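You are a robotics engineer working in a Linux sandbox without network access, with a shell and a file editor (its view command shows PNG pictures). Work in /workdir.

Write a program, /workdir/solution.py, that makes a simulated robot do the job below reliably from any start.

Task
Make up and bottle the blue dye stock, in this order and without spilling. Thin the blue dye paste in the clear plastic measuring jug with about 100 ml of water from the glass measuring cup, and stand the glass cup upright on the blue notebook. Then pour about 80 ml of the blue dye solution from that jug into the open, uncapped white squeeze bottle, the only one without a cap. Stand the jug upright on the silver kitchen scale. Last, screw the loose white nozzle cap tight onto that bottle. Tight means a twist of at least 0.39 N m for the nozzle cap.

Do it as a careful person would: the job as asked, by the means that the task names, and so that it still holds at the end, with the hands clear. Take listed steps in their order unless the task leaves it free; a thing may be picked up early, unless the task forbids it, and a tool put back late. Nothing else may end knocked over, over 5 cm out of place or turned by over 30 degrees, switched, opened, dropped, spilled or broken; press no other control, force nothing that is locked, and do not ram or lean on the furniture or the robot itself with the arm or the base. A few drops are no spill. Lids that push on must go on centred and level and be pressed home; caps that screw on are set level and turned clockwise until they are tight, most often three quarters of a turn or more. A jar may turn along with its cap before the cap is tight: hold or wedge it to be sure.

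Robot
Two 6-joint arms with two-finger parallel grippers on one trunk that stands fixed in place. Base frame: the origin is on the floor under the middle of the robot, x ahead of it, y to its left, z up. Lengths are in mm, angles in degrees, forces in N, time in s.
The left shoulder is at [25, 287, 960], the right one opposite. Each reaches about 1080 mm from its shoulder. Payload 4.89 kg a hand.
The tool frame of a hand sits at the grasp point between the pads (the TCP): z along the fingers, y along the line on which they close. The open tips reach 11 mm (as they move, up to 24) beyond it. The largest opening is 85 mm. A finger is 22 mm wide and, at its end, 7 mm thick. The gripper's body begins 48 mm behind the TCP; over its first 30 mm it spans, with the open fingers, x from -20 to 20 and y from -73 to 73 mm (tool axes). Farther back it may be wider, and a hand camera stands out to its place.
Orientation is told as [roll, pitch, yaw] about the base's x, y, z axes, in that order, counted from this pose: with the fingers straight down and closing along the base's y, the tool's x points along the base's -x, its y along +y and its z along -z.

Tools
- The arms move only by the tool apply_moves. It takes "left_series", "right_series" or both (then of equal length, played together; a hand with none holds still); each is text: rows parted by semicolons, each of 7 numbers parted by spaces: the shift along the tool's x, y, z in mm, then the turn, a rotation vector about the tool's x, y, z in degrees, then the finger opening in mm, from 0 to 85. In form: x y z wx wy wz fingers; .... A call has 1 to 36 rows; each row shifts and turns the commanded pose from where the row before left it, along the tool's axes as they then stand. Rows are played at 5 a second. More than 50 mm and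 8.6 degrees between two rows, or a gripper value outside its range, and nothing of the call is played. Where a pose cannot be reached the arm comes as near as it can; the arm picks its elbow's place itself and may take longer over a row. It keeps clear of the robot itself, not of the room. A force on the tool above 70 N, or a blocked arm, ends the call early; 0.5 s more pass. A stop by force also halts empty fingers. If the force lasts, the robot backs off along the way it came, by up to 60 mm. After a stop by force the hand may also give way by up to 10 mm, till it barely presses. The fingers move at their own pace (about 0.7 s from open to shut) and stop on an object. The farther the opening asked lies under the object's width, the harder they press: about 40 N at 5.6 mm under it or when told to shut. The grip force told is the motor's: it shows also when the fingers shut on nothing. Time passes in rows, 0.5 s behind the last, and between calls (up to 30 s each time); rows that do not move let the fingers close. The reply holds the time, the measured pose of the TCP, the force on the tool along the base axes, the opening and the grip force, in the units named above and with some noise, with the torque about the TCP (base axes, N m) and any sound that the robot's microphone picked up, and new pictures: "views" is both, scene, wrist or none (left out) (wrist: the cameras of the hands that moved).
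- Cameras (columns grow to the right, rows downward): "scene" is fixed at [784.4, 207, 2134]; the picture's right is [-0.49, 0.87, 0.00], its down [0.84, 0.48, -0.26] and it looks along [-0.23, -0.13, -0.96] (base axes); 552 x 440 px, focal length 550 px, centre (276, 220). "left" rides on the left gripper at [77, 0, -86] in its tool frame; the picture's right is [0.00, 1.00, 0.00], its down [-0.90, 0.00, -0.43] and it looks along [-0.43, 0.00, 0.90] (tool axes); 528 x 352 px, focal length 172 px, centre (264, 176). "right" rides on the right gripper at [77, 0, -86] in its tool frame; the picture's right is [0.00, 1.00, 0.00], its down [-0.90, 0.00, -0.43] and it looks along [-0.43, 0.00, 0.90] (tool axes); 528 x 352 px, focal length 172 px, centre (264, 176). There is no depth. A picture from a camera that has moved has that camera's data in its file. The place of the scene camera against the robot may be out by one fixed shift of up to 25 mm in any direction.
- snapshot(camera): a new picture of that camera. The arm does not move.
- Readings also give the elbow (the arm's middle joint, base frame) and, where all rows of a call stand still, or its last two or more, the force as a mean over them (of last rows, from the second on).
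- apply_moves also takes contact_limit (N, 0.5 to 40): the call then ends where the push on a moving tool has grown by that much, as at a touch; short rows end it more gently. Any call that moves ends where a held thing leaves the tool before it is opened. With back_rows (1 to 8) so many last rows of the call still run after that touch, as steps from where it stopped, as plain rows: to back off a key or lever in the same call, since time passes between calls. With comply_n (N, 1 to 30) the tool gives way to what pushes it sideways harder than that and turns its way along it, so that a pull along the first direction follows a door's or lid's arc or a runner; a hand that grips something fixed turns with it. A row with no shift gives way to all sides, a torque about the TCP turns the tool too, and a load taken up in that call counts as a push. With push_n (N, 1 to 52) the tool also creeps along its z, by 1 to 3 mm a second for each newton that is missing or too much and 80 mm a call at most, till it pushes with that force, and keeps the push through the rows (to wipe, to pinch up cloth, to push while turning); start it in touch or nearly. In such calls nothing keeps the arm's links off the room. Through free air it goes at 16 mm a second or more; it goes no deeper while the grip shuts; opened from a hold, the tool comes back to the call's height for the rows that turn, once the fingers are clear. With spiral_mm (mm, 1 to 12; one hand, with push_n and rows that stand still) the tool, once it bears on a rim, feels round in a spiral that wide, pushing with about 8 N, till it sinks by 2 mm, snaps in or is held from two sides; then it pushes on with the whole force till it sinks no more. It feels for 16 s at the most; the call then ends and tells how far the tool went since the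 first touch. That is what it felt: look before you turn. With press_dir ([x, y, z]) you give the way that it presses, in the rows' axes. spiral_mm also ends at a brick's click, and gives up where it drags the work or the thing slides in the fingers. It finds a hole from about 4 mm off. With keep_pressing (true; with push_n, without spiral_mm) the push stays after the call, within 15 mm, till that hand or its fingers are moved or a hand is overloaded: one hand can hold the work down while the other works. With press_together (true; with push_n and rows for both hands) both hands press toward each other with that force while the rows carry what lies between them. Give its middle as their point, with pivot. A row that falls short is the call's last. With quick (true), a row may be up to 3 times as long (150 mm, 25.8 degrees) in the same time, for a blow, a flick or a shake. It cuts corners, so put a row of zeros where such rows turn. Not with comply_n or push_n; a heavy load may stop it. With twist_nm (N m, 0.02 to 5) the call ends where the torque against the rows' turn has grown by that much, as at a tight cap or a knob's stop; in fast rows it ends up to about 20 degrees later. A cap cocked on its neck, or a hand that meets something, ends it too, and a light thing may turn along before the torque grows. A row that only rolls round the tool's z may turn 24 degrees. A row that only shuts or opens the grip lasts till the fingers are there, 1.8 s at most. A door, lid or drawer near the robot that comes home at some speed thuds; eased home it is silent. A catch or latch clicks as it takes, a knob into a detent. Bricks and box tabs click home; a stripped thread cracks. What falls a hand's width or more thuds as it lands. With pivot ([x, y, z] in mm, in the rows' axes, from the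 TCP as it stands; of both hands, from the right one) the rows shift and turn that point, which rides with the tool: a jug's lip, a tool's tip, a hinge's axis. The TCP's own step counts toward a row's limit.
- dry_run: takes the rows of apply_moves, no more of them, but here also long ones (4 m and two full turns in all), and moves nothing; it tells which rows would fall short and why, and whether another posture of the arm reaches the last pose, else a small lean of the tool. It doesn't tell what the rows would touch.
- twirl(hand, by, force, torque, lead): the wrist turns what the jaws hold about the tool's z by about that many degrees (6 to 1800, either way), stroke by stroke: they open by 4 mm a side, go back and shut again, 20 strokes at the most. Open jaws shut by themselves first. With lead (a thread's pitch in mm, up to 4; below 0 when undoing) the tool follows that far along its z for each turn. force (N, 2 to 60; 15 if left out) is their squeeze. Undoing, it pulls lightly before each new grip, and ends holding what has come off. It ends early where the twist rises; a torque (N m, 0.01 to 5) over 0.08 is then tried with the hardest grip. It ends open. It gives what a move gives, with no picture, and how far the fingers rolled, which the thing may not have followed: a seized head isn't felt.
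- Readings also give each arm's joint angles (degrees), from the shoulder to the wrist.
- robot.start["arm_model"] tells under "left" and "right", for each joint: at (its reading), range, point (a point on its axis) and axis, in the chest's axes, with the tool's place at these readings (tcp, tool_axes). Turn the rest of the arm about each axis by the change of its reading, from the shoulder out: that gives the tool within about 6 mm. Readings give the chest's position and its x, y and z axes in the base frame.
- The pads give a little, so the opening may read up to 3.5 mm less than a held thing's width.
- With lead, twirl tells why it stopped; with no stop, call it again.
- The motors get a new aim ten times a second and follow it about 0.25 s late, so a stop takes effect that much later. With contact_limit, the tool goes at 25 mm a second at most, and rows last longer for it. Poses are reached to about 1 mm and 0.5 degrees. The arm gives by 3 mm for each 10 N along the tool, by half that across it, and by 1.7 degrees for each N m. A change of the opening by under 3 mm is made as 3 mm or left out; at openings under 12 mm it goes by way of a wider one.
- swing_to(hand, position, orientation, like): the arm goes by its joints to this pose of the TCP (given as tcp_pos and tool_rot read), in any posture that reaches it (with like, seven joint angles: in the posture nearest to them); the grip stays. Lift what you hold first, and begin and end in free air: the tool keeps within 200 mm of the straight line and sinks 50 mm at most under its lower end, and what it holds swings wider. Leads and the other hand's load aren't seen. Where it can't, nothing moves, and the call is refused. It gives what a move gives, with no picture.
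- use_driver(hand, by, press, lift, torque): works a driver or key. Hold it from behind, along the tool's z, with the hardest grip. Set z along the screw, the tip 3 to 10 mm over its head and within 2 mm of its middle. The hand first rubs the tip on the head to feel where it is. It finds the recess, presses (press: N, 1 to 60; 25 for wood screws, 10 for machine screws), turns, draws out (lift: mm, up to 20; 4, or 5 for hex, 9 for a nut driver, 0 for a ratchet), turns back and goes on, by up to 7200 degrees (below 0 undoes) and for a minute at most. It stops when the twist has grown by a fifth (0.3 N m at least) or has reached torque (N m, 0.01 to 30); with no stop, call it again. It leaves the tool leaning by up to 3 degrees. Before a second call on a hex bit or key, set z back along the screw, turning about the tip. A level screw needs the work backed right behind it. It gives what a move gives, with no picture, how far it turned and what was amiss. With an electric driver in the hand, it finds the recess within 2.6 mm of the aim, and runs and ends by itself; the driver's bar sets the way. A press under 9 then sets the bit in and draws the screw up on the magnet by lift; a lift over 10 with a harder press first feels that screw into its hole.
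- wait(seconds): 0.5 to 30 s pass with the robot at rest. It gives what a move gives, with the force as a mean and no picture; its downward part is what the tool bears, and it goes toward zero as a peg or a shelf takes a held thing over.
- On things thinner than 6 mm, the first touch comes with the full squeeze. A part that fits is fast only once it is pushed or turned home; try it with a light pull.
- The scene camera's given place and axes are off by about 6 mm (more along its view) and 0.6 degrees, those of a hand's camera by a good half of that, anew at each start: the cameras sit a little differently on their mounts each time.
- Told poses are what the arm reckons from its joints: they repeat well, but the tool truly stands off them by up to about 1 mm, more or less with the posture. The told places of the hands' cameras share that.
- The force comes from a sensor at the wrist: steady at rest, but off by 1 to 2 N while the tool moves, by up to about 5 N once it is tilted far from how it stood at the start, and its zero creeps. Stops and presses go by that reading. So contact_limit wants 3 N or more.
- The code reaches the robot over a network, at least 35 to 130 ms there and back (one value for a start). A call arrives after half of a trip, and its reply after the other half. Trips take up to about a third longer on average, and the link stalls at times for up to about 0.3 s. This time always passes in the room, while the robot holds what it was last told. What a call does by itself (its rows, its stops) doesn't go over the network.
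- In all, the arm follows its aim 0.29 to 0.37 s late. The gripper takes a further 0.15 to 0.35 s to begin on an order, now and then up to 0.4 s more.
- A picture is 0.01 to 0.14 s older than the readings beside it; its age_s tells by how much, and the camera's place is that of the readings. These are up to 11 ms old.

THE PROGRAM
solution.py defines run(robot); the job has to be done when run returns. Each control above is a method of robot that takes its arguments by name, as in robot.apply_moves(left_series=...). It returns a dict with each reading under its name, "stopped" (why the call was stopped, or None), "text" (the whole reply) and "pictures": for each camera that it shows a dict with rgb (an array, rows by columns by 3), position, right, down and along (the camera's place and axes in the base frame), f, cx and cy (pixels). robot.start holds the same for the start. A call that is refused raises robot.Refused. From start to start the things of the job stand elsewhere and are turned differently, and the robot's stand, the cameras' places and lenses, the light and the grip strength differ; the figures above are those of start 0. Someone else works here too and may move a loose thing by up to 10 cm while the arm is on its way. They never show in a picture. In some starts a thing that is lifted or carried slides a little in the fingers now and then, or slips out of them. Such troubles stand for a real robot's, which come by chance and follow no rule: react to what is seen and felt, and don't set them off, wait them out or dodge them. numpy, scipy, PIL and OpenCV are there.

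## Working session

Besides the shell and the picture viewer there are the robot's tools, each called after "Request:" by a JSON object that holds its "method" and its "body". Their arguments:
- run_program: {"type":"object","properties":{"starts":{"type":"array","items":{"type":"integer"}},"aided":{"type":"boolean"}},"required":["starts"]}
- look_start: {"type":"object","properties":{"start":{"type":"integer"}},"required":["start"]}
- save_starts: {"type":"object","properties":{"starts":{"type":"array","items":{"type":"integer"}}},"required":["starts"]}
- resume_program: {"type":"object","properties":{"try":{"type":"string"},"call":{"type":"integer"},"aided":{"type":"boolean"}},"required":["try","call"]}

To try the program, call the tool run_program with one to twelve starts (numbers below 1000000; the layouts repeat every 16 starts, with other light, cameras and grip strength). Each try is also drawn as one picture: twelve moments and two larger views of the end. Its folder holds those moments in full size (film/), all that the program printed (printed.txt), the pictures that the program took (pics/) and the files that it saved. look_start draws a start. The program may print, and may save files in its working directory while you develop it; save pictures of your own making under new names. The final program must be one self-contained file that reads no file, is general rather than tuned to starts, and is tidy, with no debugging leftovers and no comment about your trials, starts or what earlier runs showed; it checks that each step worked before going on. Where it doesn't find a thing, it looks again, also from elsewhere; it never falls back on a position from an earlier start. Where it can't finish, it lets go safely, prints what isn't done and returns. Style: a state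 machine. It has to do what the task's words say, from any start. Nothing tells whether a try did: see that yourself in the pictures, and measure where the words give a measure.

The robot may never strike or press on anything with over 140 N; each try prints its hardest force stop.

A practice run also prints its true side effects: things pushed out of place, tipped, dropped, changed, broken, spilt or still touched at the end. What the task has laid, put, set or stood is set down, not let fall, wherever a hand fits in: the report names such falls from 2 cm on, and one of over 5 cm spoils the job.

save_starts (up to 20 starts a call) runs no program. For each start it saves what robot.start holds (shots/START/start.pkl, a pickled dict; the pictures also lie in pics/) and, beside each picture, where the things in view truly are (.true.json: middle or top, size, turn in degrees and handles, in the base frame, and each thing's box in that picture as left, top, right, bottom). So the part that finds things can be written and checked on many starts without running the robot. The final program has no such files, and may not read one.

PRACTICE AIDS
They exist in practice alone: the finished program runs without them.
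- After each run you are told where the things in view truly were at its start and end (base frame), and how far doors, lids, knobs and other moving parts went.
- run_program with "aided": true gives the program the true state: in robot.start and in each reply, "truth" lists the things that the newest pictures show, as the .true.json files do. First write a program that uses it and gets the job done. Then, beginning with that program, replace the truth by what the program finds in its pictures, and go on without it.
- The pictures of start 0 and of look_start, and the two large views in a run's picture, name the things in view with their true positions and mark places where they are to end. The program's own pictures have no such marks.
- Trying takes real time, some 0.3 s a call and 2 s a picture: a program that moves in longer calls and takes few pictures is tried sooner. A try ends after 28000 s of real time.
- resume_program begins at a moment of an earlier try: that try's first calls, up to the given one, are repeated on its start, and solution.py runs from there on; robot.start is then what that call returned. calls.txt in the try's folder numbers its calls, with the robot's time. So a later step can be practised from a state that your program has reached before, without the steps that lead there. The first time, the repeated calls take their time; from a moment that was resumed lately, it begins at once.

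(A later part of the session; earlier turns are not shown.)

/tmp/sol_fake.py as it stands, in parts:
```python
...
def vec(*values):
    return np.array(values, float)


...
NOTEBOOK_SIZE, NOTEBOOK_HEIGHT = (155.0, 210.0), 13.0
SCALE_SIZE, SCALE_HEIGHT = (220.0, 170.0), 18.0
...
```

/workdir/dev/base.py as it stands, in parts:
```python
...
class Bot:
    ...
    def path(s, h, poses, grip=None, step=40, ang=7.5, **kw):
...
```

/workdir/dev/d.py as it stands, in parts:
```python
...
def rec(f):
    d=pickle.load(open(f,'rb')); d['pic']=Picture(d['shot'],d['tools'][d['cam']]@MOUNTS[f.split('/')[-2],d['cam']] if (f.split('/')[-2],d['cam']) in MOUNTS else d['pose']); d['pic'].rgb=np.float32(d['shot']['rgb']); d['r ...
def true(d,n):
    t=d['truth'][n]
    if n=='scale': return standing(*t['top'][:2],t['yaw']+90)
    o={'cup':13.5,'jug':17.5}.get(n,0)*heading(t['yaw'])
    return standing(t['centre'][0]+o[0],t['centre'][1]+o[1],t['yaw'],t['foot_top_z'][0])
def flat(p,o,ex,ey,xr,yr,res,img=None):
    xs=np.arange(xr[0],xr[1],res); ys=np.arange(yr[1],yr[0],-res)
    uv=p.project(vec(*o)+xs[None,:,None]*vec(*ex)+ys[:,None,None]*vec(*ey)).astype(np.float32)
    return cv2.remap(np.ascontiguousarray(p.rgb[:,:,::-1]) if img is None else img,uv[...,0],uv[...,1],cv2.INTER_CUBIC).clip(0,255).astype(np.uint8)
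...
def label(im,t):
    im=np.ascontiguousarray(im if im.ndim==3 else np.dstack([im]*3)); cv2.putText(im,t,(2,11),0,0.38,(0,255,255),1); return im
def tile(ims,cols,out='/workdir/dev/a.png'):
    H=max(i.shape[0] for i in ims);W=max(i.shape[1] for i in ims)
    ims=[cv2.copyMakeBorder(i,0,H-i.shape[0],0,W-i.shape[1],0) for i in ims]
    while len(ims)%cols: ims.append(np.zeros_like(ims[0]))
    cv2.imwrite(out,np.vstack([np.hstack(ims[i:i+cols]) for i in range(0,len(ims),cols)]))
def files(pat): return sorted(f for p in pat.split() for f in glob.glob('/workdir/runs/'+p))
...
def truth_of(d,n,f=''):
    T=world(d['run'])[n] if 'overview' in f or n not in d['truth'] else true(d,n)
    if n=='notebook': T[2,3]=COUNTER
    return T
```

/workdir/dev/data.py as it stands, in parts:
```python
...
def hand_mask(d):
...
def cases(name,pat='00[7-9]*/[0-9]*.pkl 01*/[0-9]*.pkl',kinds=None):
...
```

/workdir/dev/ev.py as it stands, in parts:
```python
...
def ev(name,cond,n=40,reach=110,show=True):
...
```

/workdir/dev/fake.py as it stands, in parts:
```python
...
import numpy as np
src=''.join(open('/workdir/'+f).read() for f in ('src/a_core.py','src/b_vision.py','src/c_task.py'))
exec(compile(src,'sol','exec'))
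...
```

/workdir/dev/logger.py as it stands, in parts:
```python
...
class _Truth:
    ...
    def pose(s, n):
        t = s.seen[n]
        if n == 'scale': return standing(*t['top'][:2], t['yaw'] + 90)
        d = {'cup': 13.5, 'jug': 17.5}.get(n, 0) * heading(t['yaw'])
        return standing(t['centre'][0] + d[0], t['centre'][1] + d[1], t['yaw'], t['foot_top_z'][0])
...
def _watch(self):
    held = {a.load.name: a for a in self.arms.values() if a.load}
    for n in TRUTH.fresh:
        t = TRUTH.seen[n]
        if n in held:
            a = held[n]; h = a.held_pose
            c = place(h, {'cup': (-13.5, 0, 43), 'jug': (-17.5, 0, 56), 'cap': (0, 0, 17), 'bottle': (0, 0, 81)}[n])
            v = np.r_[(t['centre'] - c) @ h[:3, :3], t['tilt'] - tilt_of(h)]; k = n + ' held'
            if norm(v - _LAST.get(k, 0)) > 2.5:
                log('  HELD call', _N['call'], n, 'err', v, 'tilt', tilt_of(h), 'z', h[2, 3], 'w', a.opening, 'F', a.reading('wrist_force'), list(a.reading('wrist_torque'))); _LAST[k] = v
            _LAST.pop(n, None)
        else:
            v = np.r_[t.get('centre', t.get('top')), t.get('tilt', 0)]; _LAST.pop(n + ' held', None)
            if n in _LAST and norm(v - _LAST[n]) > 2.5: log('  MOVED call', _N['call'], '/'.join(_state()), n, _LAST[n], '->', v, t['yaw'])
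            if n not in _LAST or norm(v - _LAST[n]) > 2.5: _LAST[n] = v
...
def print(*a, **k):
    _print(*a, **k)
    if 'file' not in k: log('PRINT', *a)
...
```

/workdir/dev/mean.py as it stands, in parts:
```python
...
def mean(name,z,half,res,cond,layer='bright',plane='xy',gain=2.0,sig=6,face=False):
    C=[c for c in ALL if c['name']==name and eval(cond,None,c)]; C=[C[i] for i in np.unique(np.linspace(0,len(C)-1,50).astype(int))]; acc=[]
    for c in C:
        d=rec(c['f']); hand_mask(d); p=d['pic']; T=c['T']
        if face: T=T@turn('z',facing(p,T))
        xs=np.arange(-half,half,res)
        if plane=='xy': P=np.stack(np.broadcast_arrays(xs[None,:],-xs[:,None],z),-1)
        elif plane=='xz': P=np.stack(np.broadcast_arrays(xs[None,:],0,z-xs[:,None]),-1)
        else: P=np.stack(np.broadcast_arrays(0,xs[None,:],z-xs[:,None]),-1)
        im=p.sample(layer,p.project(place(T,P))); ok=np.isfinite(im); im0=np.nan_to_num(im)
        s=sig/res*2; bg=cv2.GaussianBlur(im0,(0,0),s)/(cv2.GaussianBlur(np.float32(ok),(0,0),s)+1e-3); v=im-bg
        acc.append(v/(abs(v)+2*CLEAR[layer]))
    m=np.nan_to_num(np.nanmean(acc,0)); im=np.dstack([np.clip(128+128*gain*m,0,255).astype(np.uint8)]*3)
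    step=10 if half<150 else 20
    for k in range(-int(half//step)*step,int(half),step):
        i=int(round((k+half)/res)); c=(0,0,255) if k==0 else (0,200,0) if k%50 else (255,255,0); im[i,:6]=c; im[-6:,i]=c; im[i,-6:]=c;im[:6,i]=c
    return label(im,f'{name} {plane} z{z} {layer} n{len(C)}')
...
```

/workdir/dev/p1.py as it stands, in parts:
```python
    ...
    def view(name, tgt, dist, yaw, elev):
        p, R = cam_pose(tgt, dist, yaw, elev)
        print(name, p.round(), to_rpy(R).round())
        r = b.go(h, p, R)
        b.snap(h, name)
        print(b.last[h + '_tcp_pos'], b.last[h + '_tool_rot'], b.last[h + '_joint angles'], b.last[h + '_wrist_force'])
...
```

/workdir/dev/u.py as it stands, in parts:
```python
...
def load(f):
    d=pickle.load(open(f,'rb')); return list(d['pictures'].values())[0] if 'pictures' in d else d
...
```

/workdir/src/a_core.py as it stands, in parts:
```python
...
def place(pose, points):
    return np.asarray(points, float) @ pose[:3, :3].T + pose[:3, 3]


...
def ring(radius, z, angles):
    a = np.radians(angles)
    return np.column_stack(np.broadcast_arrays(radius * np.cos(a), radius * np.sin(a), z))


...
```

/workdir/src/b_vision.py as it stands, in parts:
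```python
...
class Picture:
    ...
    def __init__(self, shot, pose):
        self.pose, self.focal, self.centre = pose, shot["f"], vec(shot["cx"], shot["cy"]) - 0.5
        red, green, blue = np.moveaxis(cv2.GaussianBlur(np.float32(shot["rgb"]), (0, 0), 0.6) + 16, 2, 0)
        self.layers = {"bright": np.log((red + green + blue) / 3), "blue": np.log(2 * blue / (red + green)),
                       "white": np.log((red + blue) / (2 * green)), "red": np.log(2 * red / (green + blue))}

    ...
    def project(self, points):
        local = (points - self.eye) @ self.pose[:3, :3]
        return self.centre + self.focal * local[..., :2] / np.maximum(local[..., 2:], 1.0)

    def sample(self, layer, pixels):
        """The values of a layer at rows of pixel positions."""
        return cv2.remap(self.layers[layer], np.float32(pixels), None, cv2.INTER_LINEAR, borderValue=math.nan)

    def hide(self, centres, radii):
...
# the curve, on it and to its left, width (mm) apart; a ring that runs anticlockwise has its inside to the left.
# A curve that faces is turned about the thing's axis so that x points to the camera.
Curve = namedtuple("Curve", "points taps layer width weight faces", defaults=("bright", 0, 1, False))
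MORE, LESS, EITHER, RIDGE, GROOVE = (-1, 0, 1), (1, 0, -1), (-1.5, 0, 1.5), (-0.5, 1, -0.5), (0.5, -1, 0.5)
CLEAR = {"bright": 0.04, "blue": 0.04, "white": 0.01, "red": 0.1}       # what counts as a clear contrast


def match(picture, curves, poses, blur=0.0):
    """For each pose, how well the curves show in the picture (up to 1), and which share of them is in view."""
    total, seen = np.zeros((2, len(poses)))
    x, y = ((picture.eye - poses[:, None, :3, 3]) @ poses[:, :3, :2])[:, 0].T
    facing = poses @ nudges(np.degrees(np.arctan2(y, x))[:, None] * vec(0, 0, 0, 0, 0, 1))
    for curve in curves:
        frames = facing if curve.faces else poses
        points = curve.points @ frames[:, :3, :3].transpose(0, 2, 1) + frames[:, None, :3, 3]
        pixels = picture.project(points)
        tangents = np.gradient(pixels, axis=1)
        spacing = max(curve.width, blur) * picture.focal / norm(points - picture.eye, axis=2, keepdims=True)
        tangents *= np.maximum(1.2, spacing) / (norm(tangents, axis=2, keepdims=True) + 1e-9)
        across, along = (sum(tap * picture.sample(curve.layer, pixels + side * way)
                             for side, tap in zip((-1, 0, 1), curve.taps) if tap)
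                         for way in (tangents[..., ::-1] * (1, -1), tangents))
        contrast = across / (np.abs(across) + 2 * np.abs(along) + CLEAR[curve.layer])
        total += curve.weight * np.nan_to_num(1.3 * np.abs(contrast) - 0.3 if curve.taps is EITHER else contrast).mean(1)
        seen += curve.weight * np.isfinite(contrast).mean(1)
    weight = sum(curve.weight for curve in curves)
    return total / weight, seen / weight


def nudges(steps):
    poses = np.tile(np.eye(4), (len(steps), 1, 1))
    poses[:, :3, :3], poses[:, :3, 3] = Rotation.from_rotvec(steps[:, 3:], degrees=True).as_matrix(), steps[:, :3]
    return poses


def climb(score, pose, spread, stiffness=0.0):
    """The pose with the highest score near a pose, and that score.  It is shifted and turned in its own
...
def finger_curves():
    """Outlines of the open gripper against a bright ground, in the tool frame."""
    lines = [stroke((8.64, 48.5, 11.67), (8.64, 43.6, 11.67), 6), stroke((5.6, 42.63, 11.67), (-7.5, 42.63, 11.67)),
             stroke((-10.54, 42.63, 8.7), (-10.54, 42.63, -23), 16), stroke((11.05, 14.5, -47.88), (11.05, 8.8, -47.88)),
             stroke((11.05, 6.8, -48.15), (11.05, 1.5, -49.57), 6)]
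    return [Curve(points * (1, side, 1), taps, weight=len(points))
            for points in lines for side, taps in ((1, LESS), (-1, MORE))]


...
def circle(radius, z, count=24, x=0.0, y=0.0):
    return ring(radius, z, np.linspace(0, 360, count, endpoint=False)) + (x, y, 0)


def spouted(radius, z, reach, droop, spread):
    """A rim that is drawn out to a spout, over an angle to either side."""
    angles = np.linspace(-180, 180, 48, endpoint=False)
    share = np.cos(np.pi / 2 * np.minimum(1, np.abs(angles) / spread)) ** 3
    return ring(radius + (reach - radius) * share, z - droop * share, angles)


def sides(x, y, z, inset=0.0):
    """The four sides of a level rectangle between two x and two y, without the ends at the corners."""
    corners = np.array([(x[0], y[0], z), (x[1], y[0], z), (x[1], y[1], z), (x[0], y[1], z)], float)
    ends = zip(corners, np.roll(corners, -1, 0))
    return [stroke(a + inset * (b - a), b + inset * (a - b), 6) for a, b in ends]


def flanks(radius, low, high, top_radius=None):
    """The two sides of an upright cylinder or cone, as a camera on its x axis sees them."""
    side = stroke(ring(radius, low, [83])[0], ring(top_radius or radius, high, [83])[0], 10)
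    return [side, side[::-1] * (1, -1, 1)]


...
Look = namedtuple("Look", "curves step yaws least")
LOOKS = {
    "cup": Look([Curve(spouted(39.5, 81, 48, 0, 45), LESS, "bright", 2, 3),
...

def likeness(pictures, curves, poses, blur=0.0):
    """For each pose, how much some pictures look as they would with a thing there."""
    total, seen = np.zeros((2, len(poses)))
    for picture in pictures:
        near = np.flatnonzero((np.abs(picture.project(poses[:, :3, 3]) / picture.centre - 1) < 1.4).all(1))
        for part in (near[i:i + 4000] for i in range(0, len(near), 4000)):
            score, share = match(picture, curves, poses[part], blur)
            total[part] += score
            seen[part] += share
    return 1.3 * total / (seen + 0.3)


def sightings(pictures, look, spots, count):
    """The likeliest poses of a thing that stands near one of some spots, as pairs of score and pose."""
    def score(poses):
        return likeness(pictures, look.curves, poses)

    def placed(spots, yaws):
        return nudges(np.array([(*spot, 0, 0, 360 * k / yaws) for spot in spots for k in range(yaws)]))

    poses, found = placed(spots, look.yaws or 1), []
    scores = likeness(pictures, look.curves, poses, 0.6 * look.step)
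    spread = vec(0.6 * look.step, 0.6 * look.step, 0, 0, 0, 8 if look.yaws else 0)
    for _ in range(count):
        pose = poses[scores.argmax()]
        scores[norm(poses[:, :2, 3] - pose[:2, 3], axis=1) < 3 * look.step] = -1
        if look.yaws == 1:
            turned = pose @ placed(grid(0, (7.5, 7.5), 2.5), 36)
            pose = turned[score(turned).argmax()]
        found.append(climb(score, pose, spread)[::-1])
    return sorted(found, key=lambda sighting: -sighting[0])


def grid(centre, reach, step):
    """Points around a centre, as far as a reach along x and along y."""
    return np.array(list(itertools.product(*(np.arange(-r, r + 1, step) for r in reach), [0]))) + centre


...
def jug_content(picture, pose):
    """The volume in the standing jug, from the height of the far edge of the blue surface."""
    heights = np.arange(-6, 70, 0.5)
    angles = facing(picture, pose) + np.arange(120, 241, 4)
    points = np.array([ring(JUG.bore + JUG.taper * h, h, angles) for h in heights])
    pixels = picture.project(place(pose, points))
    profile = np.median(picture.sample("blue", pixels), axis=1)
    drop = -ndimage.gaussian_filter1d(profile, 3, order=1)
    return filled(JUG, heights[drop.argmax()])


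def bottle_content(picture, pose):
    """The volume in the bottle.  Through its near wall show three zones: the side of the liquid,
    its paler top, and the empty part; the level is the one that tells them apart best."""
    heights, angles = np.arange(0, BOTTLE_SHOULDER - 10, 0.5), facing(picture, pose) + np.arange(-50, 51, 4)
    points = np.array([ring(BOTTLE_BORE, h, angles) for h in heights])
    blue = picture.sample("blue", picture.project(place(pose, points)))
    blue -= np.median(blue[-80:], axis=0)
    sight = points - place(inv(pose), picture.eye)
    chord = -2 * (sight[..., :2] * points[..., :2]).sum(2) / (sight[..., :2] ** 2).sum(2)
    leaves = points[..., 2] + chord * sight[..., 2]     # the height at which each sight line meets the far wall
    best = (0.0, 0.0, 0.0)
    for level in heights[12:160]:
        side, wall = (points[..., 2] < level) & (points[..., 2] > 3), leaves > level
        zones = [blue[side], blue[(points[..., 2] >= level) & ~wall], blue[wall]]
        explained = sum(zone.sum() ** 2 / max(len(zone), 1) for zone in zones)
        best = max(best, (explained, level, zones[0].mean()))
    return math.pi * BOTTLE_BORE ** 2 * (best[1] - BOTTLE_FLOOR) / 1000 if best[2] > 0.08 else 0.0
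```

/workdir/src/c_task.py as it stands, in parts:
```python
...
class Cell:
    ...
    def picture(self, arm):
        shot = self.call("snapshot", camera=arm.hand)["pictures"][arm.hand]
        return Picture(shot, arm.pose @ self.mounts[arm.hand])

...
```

```bash
cd /workdir && python3 - <<'E'
s=open('src/b_vision.py').read()
s=s.replace('''# A curve that faces is turned about the thing's axis so that x points to the camera.
Curve = namedtuple("Curve", "points taps layer width weight faces", defaults=("bright", 0, 1, False))
''','''# Of the two weights, one is for a view from straight above and one for a view aslant.
# A curve that faces is turned about the thing's axis so that x points to the camera.
Curve = namedtuple("Curve", "points taps layer width weights faces", defaults=("bright", 0, (1, 1), False))
''')
s=s.replace('''    total, seen = np.zeros((2, len(poses)))
    x, y = ((picture.eye - poses[:, None, :3, 3]) @ poses[:, :3, :2])[:, 0].T
    facing = poses @ nudges(np.degrees(np.arctan2(y, x))[:, None] * vec(0, 0, 0, 0, 0, 1))
    for curve in curves:
        frames''','''    x, y, z = ((picture.eye - poses[:, None, :3, 3]) @ poses[:, :3, :3])[:, 0].T
    facing = poses @ nudges(np.degrees(np.arctan2(y, x))[:, None] * vec(0, 0, 0, 0, 0, 1))
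    aslant = np.interp(np.degrees(np.arctan2(np.hypot(x, y), z)), (4, 12), (0, 1))
    weights = np.array([curve.weights for curve in curves]) @ [1 - aslant, aslant]
    total, seen = np.zeros((2, len(poses)))
    for curve, weight in zip(curves, weights / weights.sum(0)):
        if not weight.any():
            continue
        frames''')
s=s.replace('''        total += curve.weight * np.nan''','''        total += weight * np.nan''').replace('''        seen += curve.weight * np.isfinite(contrast).mean(1)
    weight = sum(curve.weight for curve in curves)
    return total / weight, seen / weight
''','''        seen += weight * np.isfinite(contrast).mean(1)
    return total, seen
''').replace("taps, weight=len(points))","taps, weights=(len(points),) * 2)")
a=s.index('LOOKS = {'); b=s.index('def likeness')
s=s[:a]+'''NEAR_SIDE, FAR_SIDE = range(-60, 61, 12), range(120, 241, 12)
CUP_RIM, JUG_RIM = spouted(39.5, 81, 48, 0, 45), spouted(55, 112, 64, 5, 45)
SCALE_EDGES = sides((-126, 91), (-84, 84), SCALE_HEIGHT, 0.12)      # about the middle of its pan
LOOKS = {
    "cup": Look([
        Curve(CUP_RIM, LESS, "bright", 3, (3, 1.5)),                                # the glass looks dark edge-on
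        Curve(CUP_RIM, EITHER, "bright", 2, (1, 2)),
        Curve(ring(39.5, 81, NEAR_SIDE), GROOVE, "bright", 3, (0, 1), True),
        Curve(circle(31, 52), MORE, "bright", 6, (1.5, 0)),                         # its bottom is clear
        Curve(ring(35, 45, NEAR_SIDE), LESS, "bright", 6, (0, 0.7), True),
        *(Curve(side, LESS, "bright", 6, (0, 0.3), True) for side in flanks(33, 5, 78, 40)),
        Curve(circle(5, 72, 8, -60), LESS, "bright", 6, (0, 1.5)),                  # the bend of the handle
        Curve(circle(5, 79, 8, -61), LESS, "bright", 3, (0.7, 0))], 5, 1, 0.3),
    "jug": Look([
        Curve(JUG_RIM, RIDGE, "bright", 5, (3, 3)),
        Curve(spouted(53.5, 112, 62.5, 5, 45), LESS, "bright", 1.5, (1.5, 1)),
        Curve(circle(40, 16), MORE, "white", 7, (1.5, 1.5)),                        # the dye
        *(Curve(side, MORE, "white", 4, (0.5, 0.2)) for side in sides((-84, -60), (-11, 11), 105)[::2])], 5, 1, 0.3),
    "bottle": Look([
        Curve(circle(25.5, 140), MORE, "white", 3, (1.5, 0)),                       # the shoulder
        Curve(circle(25.5, 140), EITHER, "bright", 1.5, (1, 0)),
        Curve(circle(14.7, 161), EITHER, "bright", 1.5, (1, 0.5)),                  # the open mouth
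        Curve(circle(14.7, 161), LESS, "bright", 4, (1, 0)),
        Curve(ring(25.5, 140, NEAR_SIDE), MORE, "bright", 1.5, (0, 1), True),
        Curve(ring(23, 2, NEAR_SIDE), LESS, "bright", 3, (0, 1), True),             # the bottom
        Curve(ring(23, 2, FAR_SIDE), RIDGE, "bright", 6, (0, 0.5), True),
        *(Curve(side, EITHER, "bright", 1.5, (0, 1), True) for side in flanks(25.2, 5, 135)),
        *(Curve(side, MORE, "white", 5, (0, 1), True) for side in flanks(25.2, 5, 135))], 4, 0, 0.3),
    "cap": Look([
        Curve(circle(18.5, 11), MORE, "white", 4, (1.5, 1.5)),
        Curve(circle(18.5, 12), MORE, "bright", 1.5, (1.5, 1.5)),
        Curve(circle(5, 14, 8), LESS, "bright", 2, (1.3, 0)),                       # the nozzle
        Curve(circle(4, 19, 8), LESS, "bright", 5, (0, 1.3))], 3, 0, 0.3),
    "notebook": Look([
        Curve(side, MORE, "blue", 4) for side in sides((-75, 75), (-104, 104), NOTEBOOK_HEIGHT, 0.08)], 14, 24, 0.3),
    "scale": Look([
        *(Curve(side, MORE, "white", 5) for side in SCALE_EDGES),
        *(Curve(side, EITHER, "bright", 4, (0.7, 0.7)) for side in SCALE_EDGES),
        *(Curve(side, LESS, "white", 8, (0.5, 0.5)) for side in sides((-116, -91), (-30, 30), SCALE_HEIGHT, 0.12)),
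        Curve(circle(7, SCALE_HEIGHT, 8, -104, -55), GROOVE, "bright", 4, (0.7, 0.7))], 12, 24, 0.3),    # display, button
}


'''+s[b:]
open('src/b_vision.py','w').write(s)
E
cat > /tmp/all.sh <<'E'
cd /workdir; export OMP_NUM_THREADS=1 OPENBLAS_NUM_THREADS=1
N='"overview" not in kind'
(O=/tmp/cup.png python3 dev/ev.py "'cup','$N',60,show=$1" ; O=/tmp/jug.png python3 dev/ev.py "'jug','$N',70,show=$1";  O=/tmp/n.png python3 dev/ev.py "'notebook','$N',20,show=False") > /tmp/1.txt 2>&1 &
(O=/tmp/b.png python3 dev/ev.py "'bottle','$N',90,show=$1" ; O=/tmp/cap.png python3 dev/ev.py "'cap','$N',60,show=$1"; O=/tmp/s.png python3 dev/ev.py "'scale','$N',15,show=False") > /tmp/2.txt 2>&1; wait; cat /tmp/1.txt /tmp/2.txt
E
sh /tmp/all.sh True
```

```text
  07:0:002 plan_water-inspect d190 dip89 good 0.72 (truth 0.67) bad 0.30 [   0.2    0.7 -150. ] [-16.2  87.5]
  08:32:002 plan_water-inspect d188 dip89 good 0.68 (truth 0.66) bad 0.35 [  -0.     1.9 -150.2] [-78.3 -48.5]
  08:33:002 plan_water-inspect d179 dip89 good 0.71 (truth 0.65) bad 0.25 [ -1.9   0.4 -42.7] [63.3 30.8]
  08:39:002 plan_water-inspect d187 dip89 good 0.72 (truth 0.71) bad 0.27 [  0.7  -2.8 139.6] [110.7  71.1]
  09:12:036 stand-inspect d152 dip87 good 0.66 (truth 0.63) bad 0.26 [ 0.2  2.1 -5.9] [-41.  -52.6]
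  09:2:007 fetch-inspect d196 dip89 good 0.67 (truth 0.63) bad 0.32 [  -0.8    2.1 -153.2] [29.7 93.1]
  09:2:036 stand-inspect d159 dip89 good 0.56 (truth 0.43) bad 0.27 [-0.6 -1.5 27.1] [27.3 16.7]
  10:13:034 stand-inspect d156 dip88 good 0.56 (truth 0.49) bad 0.28 [ 0.8 -1.  20.3] [-43.7 -48.3]
  10:23:040 stand-inspect d163 dip84 good 0.49 (truth 0.42) bad 0.25 [ 0.   1.4 65.8] [-31.7   7.4]
  10:28:007 fetch-inspect d197 dip89 good 0.71 (truth 0.68) bad 0.33 [-1.2  0.1  7.2] [111.9  20.8]
  10:3:007 fetch-inspect d194 dip89 good 0.71 (truth 0.65) bad 0.33 [-1.5  1.6 -5.4] [103.4  24.8]
  10:39:038 stand-inspect d152 dip88 good 0.55 (truth 0.48) bad 0.25 [ -0.5   0.1 -18.9] [29.2  6.4]
  10:4:007 fetch-inspect d193 dip90 good 0.68 (truth 0.55) bad 0.29 [  -1.5   -0.8 -101. ] [-91.3  12.8]
  10:4:036 stand-inspect d157 dip89 good 0.58 (truth 0.48) bad 0.37 [-1.4 -0.8 12.4] [ 6.2 10.6]
  10:6:007 fetch-inspect d190 dip90 good 0.70 (truth 0.67) bad 0.29 [-2.5  0.9 44.4] [95.2 58.6]
  10:6:064 stand-inspect d158 dip88 good 0.66 (truth 0.58) bad 0.28 [  0.4  -1.  -16. ] [-112.2  -69. ]
cup "overview" not in kind 60 good min/med 0.49 0.62 bad max/med 0.41 0.30 bias [-0.2  0.2 -5.3] sd [ 0.9  1.2 42.2] t 1.15
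  09:12:012 pour-confirm d197 dip32 good 0.65 (truth 0.52) bad 0.28 [ 0.7  2.8 -9.4] [110.1   7.1]
  09:12:062 stand-inspect d161 dip87 good 0.55 (truth 0.50) bad 0.28 [  0.6  -0.8 -66.3] [-17.2 -21.7]
  09:2:011 pour-confirm d200 dip33 good 0.64 (truth 0.49) bad 0.22 [-0.4  1.9 -7. ] [-67.5  19.1]
  10:13:012 pour-confirm d196 dip33 good 0.68 (truth 0.59) bad 0.23 [ 0.6  1.4 -9.3] [-56.2  28.6]
  10:13:036 fetch-take-confirm d169 dip45 good 0.64 (truth 0.60) bad 0.23 [  0.5  -0.3 -41.9] [-80.6  66.9]
  10:23:011 pour-confirm d188 dip45 good 0.52 (truth 0.47) bad 0.25 [ -0.    1.2 -41.1] [-67.7 -87.6]
  10:23:062 stand-inspect d156 dip89 good 0.56 (truth 0.60) bad 0.25 [-0.1 -1.1 48.7] [37.7  6.5]
  10:28:012 pour-confirm d197 dip32 good 0.66 (truth 0.54) bad 0.25 [  0.4   1.8 -11. ] [110.    8.5]
  10:28:038 fetch-take-confirm d168 dip45 good 0.52 (truth 0.50) bad 0.28 [ 0.5  0.8 50.9] [ 50.4 -90.5]
  10:3:011 pour-confirm d193 dip44 good 0.58 (truth 0.42) bad 0.25 [-0.3  2.4 -8. ] [-12.4   4.3]
  10:39:040 fetch-take-confirm d177 dip48 good 0.55 (truth 0.47) bad 0.27 [-1.6  0.4 -7.6] [25.4 84.1]
  10:4:011 pour-confirm d208 dip32 good 0.67 (truth 0.60) bad 0.21 [  0.9   1.4 -13.4] [-62.4  33.1]
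  10:58:012 pour-confirm d200 dip33 good 0.69 (truth 0.63) bad 0.21 [ 0.1 -0.3 -6.9] [ 91.6 -17.5]
  10:58:036 fetch-take-confirm d171 dip46 good 0.67 (truth 0.67) bad 0.28 [  0.1   0.  -44.7] [16.8 67.6]
  10:6:011 pour-confirm d203 dip32 good 0.62 (truth 0.44) bad 0.21 [  2.1   2.7 -10.8] [24.7 56.9]
jug "overview" not in kind 70 good min/med 0.52 0.71 bad max/med 0.32 0.24 bias [-0.   0.2 -2.3] sd [ 0.6  0.9 14.8] t 1.15
notebook "overview" not in kind 20 good min/med 0.00 0.75 bad max/med 0.60 0.45 bias [ 1.6 -1.3  0.1] sd [1.7 2.5 0.5] t 0.29
  09:12:040 pour-inspect d175 dip89 good 0.53 (truth 0.44) bad 0.47 [-1.1 -0.   0. ] [104.1 -85.1]
  09:12:041 pour-confirm d222 dip11 good 0.55 (truth 0.55) bad 0.53 [-0.5  0.4  0. ] [116.8  31.3]
  09:12:067 ap-hold_bottle-confirm d175 dip-3 good 0.42 (truth 0.31) bad 0.41 [7.  0.9 0. ] [14.4  1.4]
  09:12:069 ap-hold_bottle-confirm d175 dip-3 good 0.00 (truth 0.28) bad 0.37 [ 50.2 130.7   0. ] [119.  -89.1]
  09:12:071 ap-hold_bottle-confirm d173 dip-3 good 0.38 (truth 0.30) bad 0.36 [1.7 0.7 0. ] [13.3 -1.5]
  09:12:073 ap-hold_bottle-confirm d177 dip-3 good 0.37 (truth 0.31) bad 0.37 [11.9 -1.1  0. ] [114.1 -88.5]
  09:12:077 ap-hold_bottle-confirm d175 dip-3 good 0.36 (truth 0.31) bad 0.37 [11.5 -0.9  0. ] [113.2 -87.9]
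  09:2:041 pour-confirm d230 dip11 good 0.45 (truth 0.45) bad 0.46 [0.5 0.7 0. ] [ -5.2 -17.1]
  09:2:087 ap-hold_bottle-confirm d181 dip-4 good 0.42 (truth 0.35) bad 0.28 [3.4 5.  0. ] [ -9.2 -12.9]
  10:13:039 pour-confirm d227 dip10 good 0.62 (truth 0.59) bad 0.47 [0.4 4.1 0. ] [ -0.  -17.2]
  10:28:041 pour-confirm d229 dip22 good 0.43 (truth 0.42) bad 0.51 [-0.4  0.8  0. ] [117.8  33. ]
  10:28:068 seat_cap-inspect d174 dip89 good 0.52 (truth 0.48) bad 0.57 [-0.9 -0.6  0. ] [103.3 -84.9]
  10:28:069 ap-hold_bottle-confirm d191 dip0 good 0.53 (truth 0.49) bad 0.55 [ 1.8 -1.5  0. ] [118.1  31.2]
  10:28:070 seat_cap-inspect d172 dip89 good 0.52 (truth 0.46) bad 0.58 [-0.8 -0.6  0. ] [103.3 -84.9]
  10:28:071 ap-hold_bottle-confirm d190 dip0 good 0.52 (truth 0.49) bad 0.53 [ 1.9 -1.6  0. ] [114.9  31.5]
  10:28:073 ap-hold_bottle-confirm d191 dip0 good 0.51 (truth 0.50) bad 0.53 [ 1.3 -1.5  0. ] [117.8  30.6]
  10:28:074 seat_cap-inspect d175 dip89 good 0.53 (truth 0.46) bad 0.57 [-0.5 -0.8  0. ] [103.5 -84.8]
  10:28:075 ap-hold_bottle-confirm d190 dip0 good 0.50 (truth 0.45) bad 0.53 [ 2.2 -1.4  0. ] [117.8  31. ]
  10:28:076 seat_cap-inspect d172 dip89 good 0.53 (truth 0.46) bad 0.58 [-1.3 -0.3  0. ] [103.5 -85. ]
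  10:28:078 seat_cap-inspect d175 dip89 good 0.54 (truth 0.46) bad 0.59 [-0.5 -0.5  0. ] [103.3 -84.8]
  10:28:079 ap-hold_bottle-confirm d191 dip1 good 0.54 (truth 0.50) bad 0.51 [ 1.6 -0.8  0. ] [117.3  31.3]
  10:39:073 ap-hold_bottle-confirm d192 dip-9 good 0.41 (truth 0.35) bad 0.23 [ 3.8 -6.3  0. ] [-12.3  28.8]
  10:39:085 ap-hold_bottle-confirm d193 dip-9 good 0.41 (truth 0.36) bad 0.27 [ 3.6 -7.2  0. ] [-6.8 15.6]
  10:6:070 pour-confirm d227 dip11 good 0.59 (truth 0.58) bad 0.40 [0.1 3.3 0. ] [ -4.2 -21. ]
bottle "overview" not in kind 90 good min/med 0.00 0.54 bad max/med 0.59 0.26 bias [ 0.2 -0.3  0. ] sd [2.2 1.5 0. ] t 0.46
  10:28:066 fetch-take-confirm d173 dip55 good 0.31 (truth 0.28) bad 0.27 [ 0.6 -1.8  0. ] [103.9 -37.2]
cap "overview" not in kind 54 good min/med 0.31 0.60 bad max/med 0.39 0.30 bias [0.2 0.1 0. ] sd [0.9 0.9 0. ] t 0.30
scale "overview" not in kind 15 good min/med 0.34 0.46 bad max/med 0.43 0.36 bias [ 0.3 -1.2 -0.5] sd [2.5 1.3 1.2] t 0.98
```

```bash
cd /workdir && cat > /tmp/v.py <<'E'
import sys; sys.path.insert(0,'/workdir/dev')
from data import *
ALL=pickle.load(open('/workdir/dev/cases.pkl','rb'))
def crop(tag,name,z,half,off=(0,0),layer=None,gain=1):
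    r,s,n=tag.split(':'); f=files(f'0{r}_start{s}/{n}*')[0]; d=rec(f); T=truth_of(d,name,f); o=place(T,(0,0,z))+(*off,0)
    im=flat(d['pic'],o,T[:3,0] if name in('cup','jug') else (1,0,0),T[:3,1] if name in('cup','jug') else (0,1,0),(-half,half),(-half,half),half/100)
    if gain>1: m=np.median(im); im=np.clip(128+(im-m)*gain,0,255).astype(np.uint8)
    return label(im,tag)
if __name__=='__main__':
  ims=[crop(t,'cup',81,80) for t in('07:0:002','08:32:002','08:33:002','08:39:002','09:2:007','10:4:007','10:6:007','10:23:040')]
  B=[c for c in ALL if c['name']=='bottle' and c['kind']=='pour-inspect' and c['dip']>82]
  ims+=[crop(rec(c['f'])['tag'],'bottle',161,40,gain=2) for c in B[:8]]
  ims+=[crop('10:28:068','bottle',161,50,(103,-85),gain=2),crop('09:12:040','bottle',161,50,(104,-85),gain=2),crop('10:28:066','cap',12,40,gain=2),crop('10:28:065','cap',12,40,gain=2),crop('10:13:036','jug',112,100),crop('10:28:038','jug',112,100),crop('09:12:062','jug',112,100),crop('10:23:062','jug',112,100)]
  tile(ims,8)
E
python3 /tmp/v.py
```

```text
(no output)
```

View /workdir/dev/a.png

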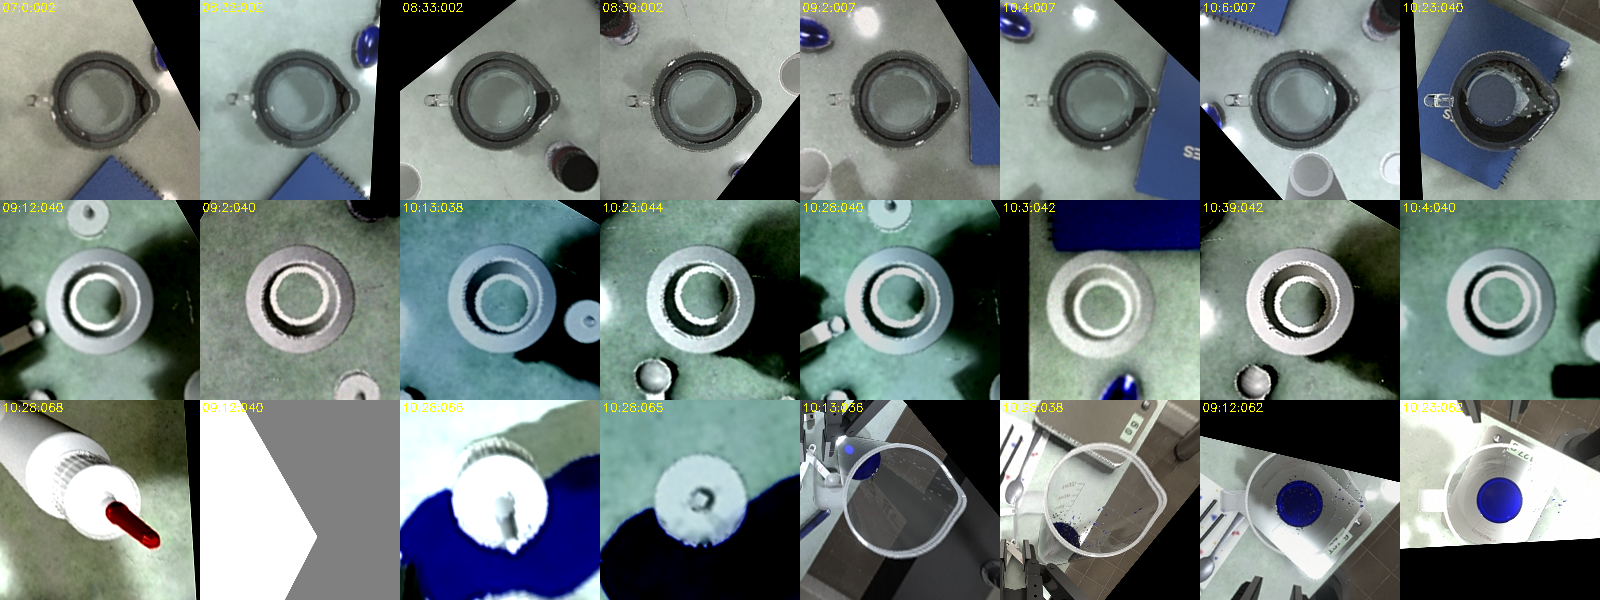

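```bash
cd /workdir && cat > /tmp/fit.py <<'E'
import sys; sys.path.insert(0,'/workdir/dev')
from data import *
from scipy.optimize import minimize
ALL=pickle.load(open('/workdir/dev/cases.pkl','rb'))
name=sys.argv[1]
C=[c for c in ALL if c['name']==name and c['dist']<260 and 'stand' not in c['kind'] and 'seat' not in c['kind'] and (name=='jug' or c['dip']>55)]
P=[]
for c in C:
    d=rec(c['f']); hand_mask(d); P.append(d['pic'])
print(len(C))
def sp(R,z,reach,droop,spread,power):
    a=np.linspace(-180,180,96,endpoint=False); sh=np.cos(np.pi/2*np.minimum(1,abs(a)/spread))**power
    return ring(R+(reach-R)*sh,z-droop*sh,a)
def f(q,power):
    pts=sp(*q[:5],power)+(q[5],q[6],0); taps,w=(RIDGE,2.5) if name=='jug' else (LESS,1)
    cu=[Curve(pts,taps,'bright',w),Curve(pts[36:61],taps,'bright',w)]
    return -np.mean([match(p,cu,c['T'][None])[0][0] for p,c in zip(P,C)])
for power in (2,4,8):
    q0=vec(55,112,64,5,45*(power/3)**.5,0,0) if name=='jug' else vec(39.5,81,48,0,45*(power/3)**.5,0,0)
    r=minimize(f,q0,args=(power,),method='Nelder-Mead',options=dict(initial_simplex=q0+np.r_[np.zeros((1,7)),np.diag([1,2,2,2,8,1,1])],xatol=.1,fatol=1e-3)); print(power,f(q0,power).round(3),r.fun.round(3),r.x)
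E
export OMP_NUM_THREADS=1 OPENBLAS_NUM_THREADS=1; python3 /tmp/fit.py jug > /tmp/1.txt & python3 /tmp/fit.py cup; wait; cat /tmp/1.txt
```

```text
52
2 -0.463 -0.542 [39.8 83.  48.6  0.1 34.5 -1.1 -0. ]
4 -0.481 -0.549 [39.6 83.3 48.7  0.2 44.6 -1.3 -0.1]
8 -0.486 -0.553 [39.4 83.6 48.3 -0.2 62.9 -1.6 -0. ]
96
2 -0.437 -0.492 [ 55.1 111.8  63.7   3.1  25.1  -0.1   0. ]
4 -0.426 -0.494 [ 55.1 111.8  63.8   3.2  34.   -0.    0. ]
8 -0.42 -0.494 [ 54.9 112.   63.9   3.2  48.6  -0.2   0.2]
```

```bash
cd /workdir && python3 - <<'E'
s=open('src/b_vision.py').read()
a=s.index('def spouted'); b=s.index('def sides')
s=s[:a]+'''def spouted(radius, z, reach, droop, spread, angles=np.arange(-180, 180, 9)):
    """A rim that is drawn out to a spout, over about an angle to either side."""
    share = np.exp(-(angles / spread) ** 2)
    return ring(radius + (reach - radius) * share, z - droop * share, angles)


'''+s[b:]
s=s.replace('''CUP_RIM, JUG_RIM = spouted(39.5, 81, 48, 0, 45), spouted(55, 112, 64, 5, 45)
''','''CUP_RIM, JUG_RIM, SPOUT = (39.6, 83, 48.6, 0, 20), (55.1, 112, 63.8, 3.2, 15.3), np.arange(-24, 25, 4)
''')
s=s.replace('Curve(CUP_RIM, LESS, "bright", 3, (3, 1.5)),                                #','''Curve(spouted(*CUP_RIM, SPOUT), LESS, "bright", 1.5, (1.5, 0.3)),
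        Curve(spouted(*CUP_RIM), LESS, "bright", 3, (3, 1.5)),                      #''').replace('Curve(CUP_RIM, EITHER, "bright", 2,','Curve(spouted(*CUP_RIM), EITHER, "bright", 1.5,')
s=s.replace('circle(5, 72, 8, -60)','circle(5, 72, 8, -58.5)').replace('circle(5, 79, 8, -61), LESS, "bright", 3, (0.7, 0)','circle(5, 79, 8, -59.5), LESS, "bright", 3, (0.4, 0)')
s=s.replace('''        Curve(JUG_RIM, RIDGE, "bright", 5, (3, 3)),
        Curve(spouted(53.5, 112, 62.5, 5, 45), LESS, "bright", 1.5, (1.5, 1)),
''','''        Curve(spouted(*JUG_RIM), RIDGE, "bright", 5, (2.5, 2.5)),
        Curve(spouted(*JUG_RIM), RIDGE, "bright", 2.5, (1.5, 1.5)),
        Curve(spouted(*JUG_RIM, SPOUT), RIDGE, "bright", 3.5, (1, 1)),
''')
s=s.replace('''        Curve(circle(14.7, 161), LESS, "bright", 4, (1, 0)),
''','''        Curve(circle(12, 161), LESS, "red", 6, (1.5, 0)),
''').replace('"red": 0.1}','"red": 0.02}')
open('src/b_vision.py','w').write(s)
E
sed -i "s/'cup':13.5/'cup':12.2/; s/'cup': 13.5/'cup': 12.2/; s/(-13.5, 0, 43)/(-12.2, 0, 43)/" dev/d.py dev/logger.py dev/fake.py && python3 dev/cache.py >/dev/null && sed -i "s/O=\/tmp\/n.png python3 dev\/ev.py \"'notebook'[^)]*)/)/; s/; O=\/tmp\/s.png[^)]*)/)/" /tmp/all.sh && sed -i "s/\"'bottle','\$N',90/\"'bottle','\$N and dip>60',60/" /tmp/all.sh && sh /tmp/all.sh True
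```

```text
  08:17:003 take_cup-take d160 dip61 good 0.00 (truth 0.51) bad 0.28 [-17.1 139.    0. ] [76.3 23.3]
  08:32:003 take_cup-take d155 dip62 good 0.00 (truth 0.41) bad 0.30 [ -93.7 -104.     0. ] [-107.2    9.9]
  09:2:036 stand-inspect d159 dip89 good 0.48 (truth 0.31) bad 0.20 [ 1.   0.6 35.5] [-30.1 -30.5]
  10:13:034 stand-inspect d156 dip88 good 0.52 (truth 0.22) bad 0.36 [ 4.2  1.7 66.1] [ 3.4 30.2]
  10:28:036 stand-inspect d161 dip88 good 0.60 (truth 0.49) bad 0.27 [ 3.4  1.2 37.7] [25.3 11. ]
  10:3:038 stand-inspect d157 dip89 good 0.48 (truth 0.29) bad 0.29 [ 6.  -4.2 -1.3] [-95.4 -52.1]
  10:39:038 stand-inspect d152 dip88 good 0.53 (truth 0.36) bad 0.28 [ -0.2   0.9 -25.2] [21.9 11.4]
  10:4:007 fetch-inspect d193 dip89 good 0.65 (truth 0.50) bad 0.28 [   0.5   -0.6 -149.2] [-89.4  17.2]
  10:4:008 fetch-take-confirm d160 dip62 good 0.42 (truth 0.37) bad 0.33 [1.  1.7 2.9] [34.6 -3.6]
  10:4:036 stand-inspect d157 dip89 good 0.53 (truth 0.43) bad 0.30 [ 0.6  1.2 28.2] [23.9 12.7]
  10:6:064 stand-inspect d158 dip89 good 0.59 (truth 0.59) bad 0.25 [  2.5  -1.  -16.8] [ 21.1 -11.8]
cup "overview" not in kind 60 good min/med 0.00 0.61 bad max/med 0.38 0.30 bias [ 1.   0.  -0.2] sd [ 1.2  1.  23.2] t 1.11
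  07:10:019 take_jug-inspect d165 dip89 good 0.00 (truth 0.68) bad 0.25 [ -33.9 -135.8    0. ] [ 33.7 -53.6]
  10:13:036 fetch-take-confirm d169 dip45 good 0.66 (truth 0.64) bad 0.30 [ -0.2   0.8 -53.3] [ 82.9 -74.3]
  10:23:062 stand-inspect d156 dip89 good 0.52 (truth 0.54) bad 0.36 [  0.3  -0.7 130.1] [37.4  7.1]
  10:28:038 fetch-take-confirm d168 dip45 good 0.55 (truth 0.53) bad 0.29 [-0.  -0.3 47.6] [ -1.8 -16.1]
  10:39:012 pour-confirm d200 dip47 good 0.00 (truth 0.67) bad 0.29 [ -33.9 -135.8    0. ] [10.7 68.2]
jug "overview" not in kind 70 good min/med 0.00 0.70 bad max/med 0.36 0.29 bias [0.2 0.1 1.6] sd [ 0.6  0.8 18. ] t 0.99
  09:12:040 pour-inspect d175 dip89 good 0.55 (truth 0.49) bad 0.47 [-0.7 -0.5  0. ] [104.1 -85.1]
  10:28:040 pour-inspect d185 dip89 good 0.57 (truth 0.50) bad 0.47 [-0.9 -0.   0. ] [103.4 -85. ]
  10:28:068 seat_cap-inspect d174 dip89 good 0.55 (truth 0.51) bad 0.57 [-0.8 -0.7  0. ] [103.3 -84.9]
  10:28:072 seat_cap-inspect d170 dip89 good 0.55 (truth 0.49) bad 0.58 [-0.6 -1.1  0. ] [103.6 -84.5]
  10:28:074 seat_cap-inspect d175 dip89 good 0.55 (truth 0.49) bad 0.57 [-0.6 -0.8  0. ] [103.5 -84.8]
  10:28:076 seat_cap-inspect d172 dip89 good 0.56 (truth 0.51) bad 0.58 [-1.9 -0.6  0. ] [103.5 -85. ]
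  10:28:078 seat_cap-inspect d175 dip89 good 0.56 (truth 0.50) bad 0.59 [-1.8 -0.5  0. ] [103.3 -84.8]
bottle "overview" not in kind and dip>60 60 good min/med 0.40 0.62 bad max/med 0.59 0.24 bias [-0.3 -0.4  0. ] sd [0.9 0.7 0. ] t 0.43
  10:28:066 fetch-take-confirm d173 dip55 good 0.31 (truth 0.28) bad 0.27 [ 0.6 -1.8  0. ] [103.9 -37.2]
cap "overview" not in kind 54 good min/med 0.31 0.60 bad max/med 0.39 0.30 bias [0.2 0.1 0. ] sd [0.9 0.9 0. ] t 0.30
```

```bash
cd /workdir && python3 - <<'E'
s=open('src/b_vision.py').read()
a=s.index('def match('); b=s.index('def nudges')
s=s[:a]+'''def match(picture, curves, poses, blur=0.0):
    """For each pose, how well the curves show in the picture (up to 1), and which share of them is in view.
    Contrast along a curve counts against it."""
    x, y, z = ((picture.eye - poses[:, None, :3, 3]) @ poses[:, :3, :3])[:, 0].T
    facing = poses @ nudges(np.degrees(np.arctan2(y, x))[:, None] * vec(0, 0, 0, 0, 0, 1))
    aslant = np.interp(np.degrees(np.arctan2(np.hypot(x, y), z)), (4, 12), (0, 1))
    weights = np.array([curve.weights for curve in curves]) @ [1 - aslant, aslant]
    frames = [np.float32(inv(picture.pose) @ frame)[:, :3].transpose(1, 0, 2) for frame in (poses, facing)]
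    total, seen = np.zeros((2, len(poses)))
    for curve, weight in zip(curves, weights / weights.sum(0)):
        if not weight.any():
            continue
        local = frames[curve.faces] @ np.float32(np.c_[curve.points, np.ones(len(curve.points))].T)
        scale = picture.focal / np.maximum(local[2], 1)
        pixels = local[:2] * scale + np.float32(picture.centre)[:, None, None]
        tangents = np.gradient(pixels, axis=2)
        tangents *= np.maximum(1.2, max(curve.width, blur) * scale) / (np.sqrt((tangents ** 2).sum(0)) + 1e-6)
        across, along = (sum(tap * picture.sample(curve.layer, *(pixels + side * way))
                             for side, tap in zip((-1, 0, 1), curve.taps) if tap)
                         for way in (np.array([tangents[1], -tangents[0]]), tangents))
        contrast = across / (np.abs(across) + 2 * np.abs(along) + CLEAR[curve.layer])
        contrast = 1.3 * np.abs(contrast) - 0.3 if curve.taps is EITHER else contrast
        visible = np.isfinite(contrast)
        total += weight * np.where(visible, contrast, 0).mean(1)
        seen += weight * visible.mean(1)
    return total, seen


'''+s[b:]
s=s.replace('''    def sample(self, layer, pixels):
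        """The values of a layer at rows of pixel positions."""
        return cv2.remap(self.layers[layer], np.float32(pixels), None, cv2.INTER_LINEAR, borderValue=math.nan)
''','''    def sample(self, layer, columns, rows):
        return cv2.remap(self.layers[layer], np.float32(columns), np.float32(rows), cv2.INTER_LINEAR, borderValue=math.nan)

    def values(self, layer, points):
        """What a layer shows at rows of points."""
        return self.sample(layer, *np.moveaxis(self.project(points), 2, 0))
''').replace('shot["f"], vec','float(shot["f"]), vec')
s=s.replace('''    pixels = picture.project(place(pose, points))
    profile = np.median(picture.sample("blue", pixels), axis=1)''','''    profile = np.median(picture.values("blue", place(pose, points)), axis=1)''').replace('picture.sample("blue", picture.project(place(pose, points)))','picture.values("blue", place(pose, points))')
s=s.replace("(near[i:i + 4000] for i in range(0, len(near), 4000))","(near[i:i + 1000] for i in range(0, len(near), 1000))")
a=s.index('def sightings('); b=s.index('def grid')
s=s[:a]+'''def sightings(pictures, look, spots, count, belief=None):
    """The likeliest poses of a thing that stands near one of some spots, as pairs of score and pose.
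    A pose scores less the farther it is from a belief."""
    def score(poses, blur=0.0):
        doubt = 0 if belief is None else (norm(poses[:, :2, 3] - belief[:2, 3], axis=1) / 1000
                                          + 0.03 * bool(look.yaws) * (1 - poses[:, :2, 0] @ belief[:2, 0]))
        return likeness(pictures, look.curves, poses, blur) - doubt

    def placed(spots, yaws):
        turns = np.arange(yaws)[:, None] * vec(0, 0, 360 / yaws)
        return nudges(np.c_[np.repeat(spots, yaws, 0), np.tile(turns, (len(spots), 1))])

    poses, found = placed(spots, look.yaws or 1), []
    scores = score(poses, 0.6 * look.step)
    for _ in range(count):
        pose = poses[scores.argmax()]
        scores[norm(poses[:, :2, 3] - pose[:2, 3], axis=1) < 4 * look.step] = -1
        if look.yaws == 1:
            turned = pose @ placed(grid(0, (4.5, 4.5), 1.5), 45)
            pose = turned[score(turned).argmax()]
        found.append(climb(score, pose, vec(0.5 * look.step, 0.5 * look.step, 0, 0, 0, 6 * bool(look.yaws)))[::-1])
    return sorted(found, key=lambda sighting: -sighting[0])


'''+s[b:]
s=s.replace("], 5, 1, 0.3)","], 3, 1, 0.3)").replace("], 4, 0, 0.3)","], 3, 0, 0.3)")
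open('src/b_vision.py','w').write(s)
s=open('dev/mean.py').read().replace("p.sample(layer,p.project(place(T,P)))","p.values(layer,place(T,P))"); open('dev/mean.py','w').write(s)
E
sh /tmp/all.sh True | grep -v stand-inspect
```

```text
  10:4:007 fetch-inspect d193 dip89 good 0.66 (truth 0.52) bad 0.30 [   0.3   -0.4 -149.5] [-90.2  15.6]
cup "overview" not in kind 60 good min/med 0.42 0.62 bad max/med 0.41 0.30 bias [ 0.9  0.3 -1.2] sd [ 1.   1.2 22.7] t 0.54
jug "overview" not in kind 70 good min/med 0.55 0.71 bad max/med 0.37 0.29 bias [ 0.2  0.1 -0.8] sd [0.6 0.7 7.4] t 0.50
  09:12:040 pour-inspect d175 dip89 good 0.54 (truth 0.49) bad 0.46 [-1.1 -0.3  0. ] [104.4 -85.4]
  10:28:040 pour-inspect d185 dip89 good 0.55 (truth 0.50) bad 0.47 [-1.2 -0.4  0. ] [103.7 -85.4]
  10:28:068 seat_cap-inspect d174 dip89 good 0.56 (truth 0.53) bad 0.56 [-1.1 -0.7  0. ] [103.7 -85.4]
  10:28:072 seat_cap-inspect d170 dip89 good 0.55 (truth 0.50) bad 0.58 [-0.8 -0.9  0. ] [103.8 -84.1]
  10:28:074 seat_cap-inspect d175 dip89 good 0.55 (truth 0.50) bad 0.56 [-0.7 -0.7  0. ] [104.  -85.4]
  10:28:076 seat_cap-inspect d172 dip89 good 0.57 (truth 0.52) bad 0.58 [-1.3 -0.8  0. ] [103.5 -84.7]
  10:28:078 seat_cap-inspect d175 dip89 good 0.57 (truth 0.50) bad 0.59 [-1.6 -0.4  0. ] [103.6 -85. ]
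bottle "overview" not in kind and dip>60 60 good min/med 0.40 0.62 bad max/med 0.59 0.24 bias [-0.4 -0.4  0. ] sd [0.9 0.7 0. ] t 0.29
  10:28:065 fetch-inspect d231 dip89 good 0.37 (truth 0.35) bad 0.28 [1.1 0.  0. ] [-104.3  -11.8]
  10:28:066 fetch-take-confirm d173 dip55 good 0.31 (truth 0.28) bad 0.29 [ 0.5 -1.7  0. ] [103.  -35.2]
cap "overview" not in kind 54 good min/med 0.31 0.60 bad max/med 0.39 0.31 bias [0.2 0.1 0. ] sd [0.9 0.9 0. ] t 0.15
```

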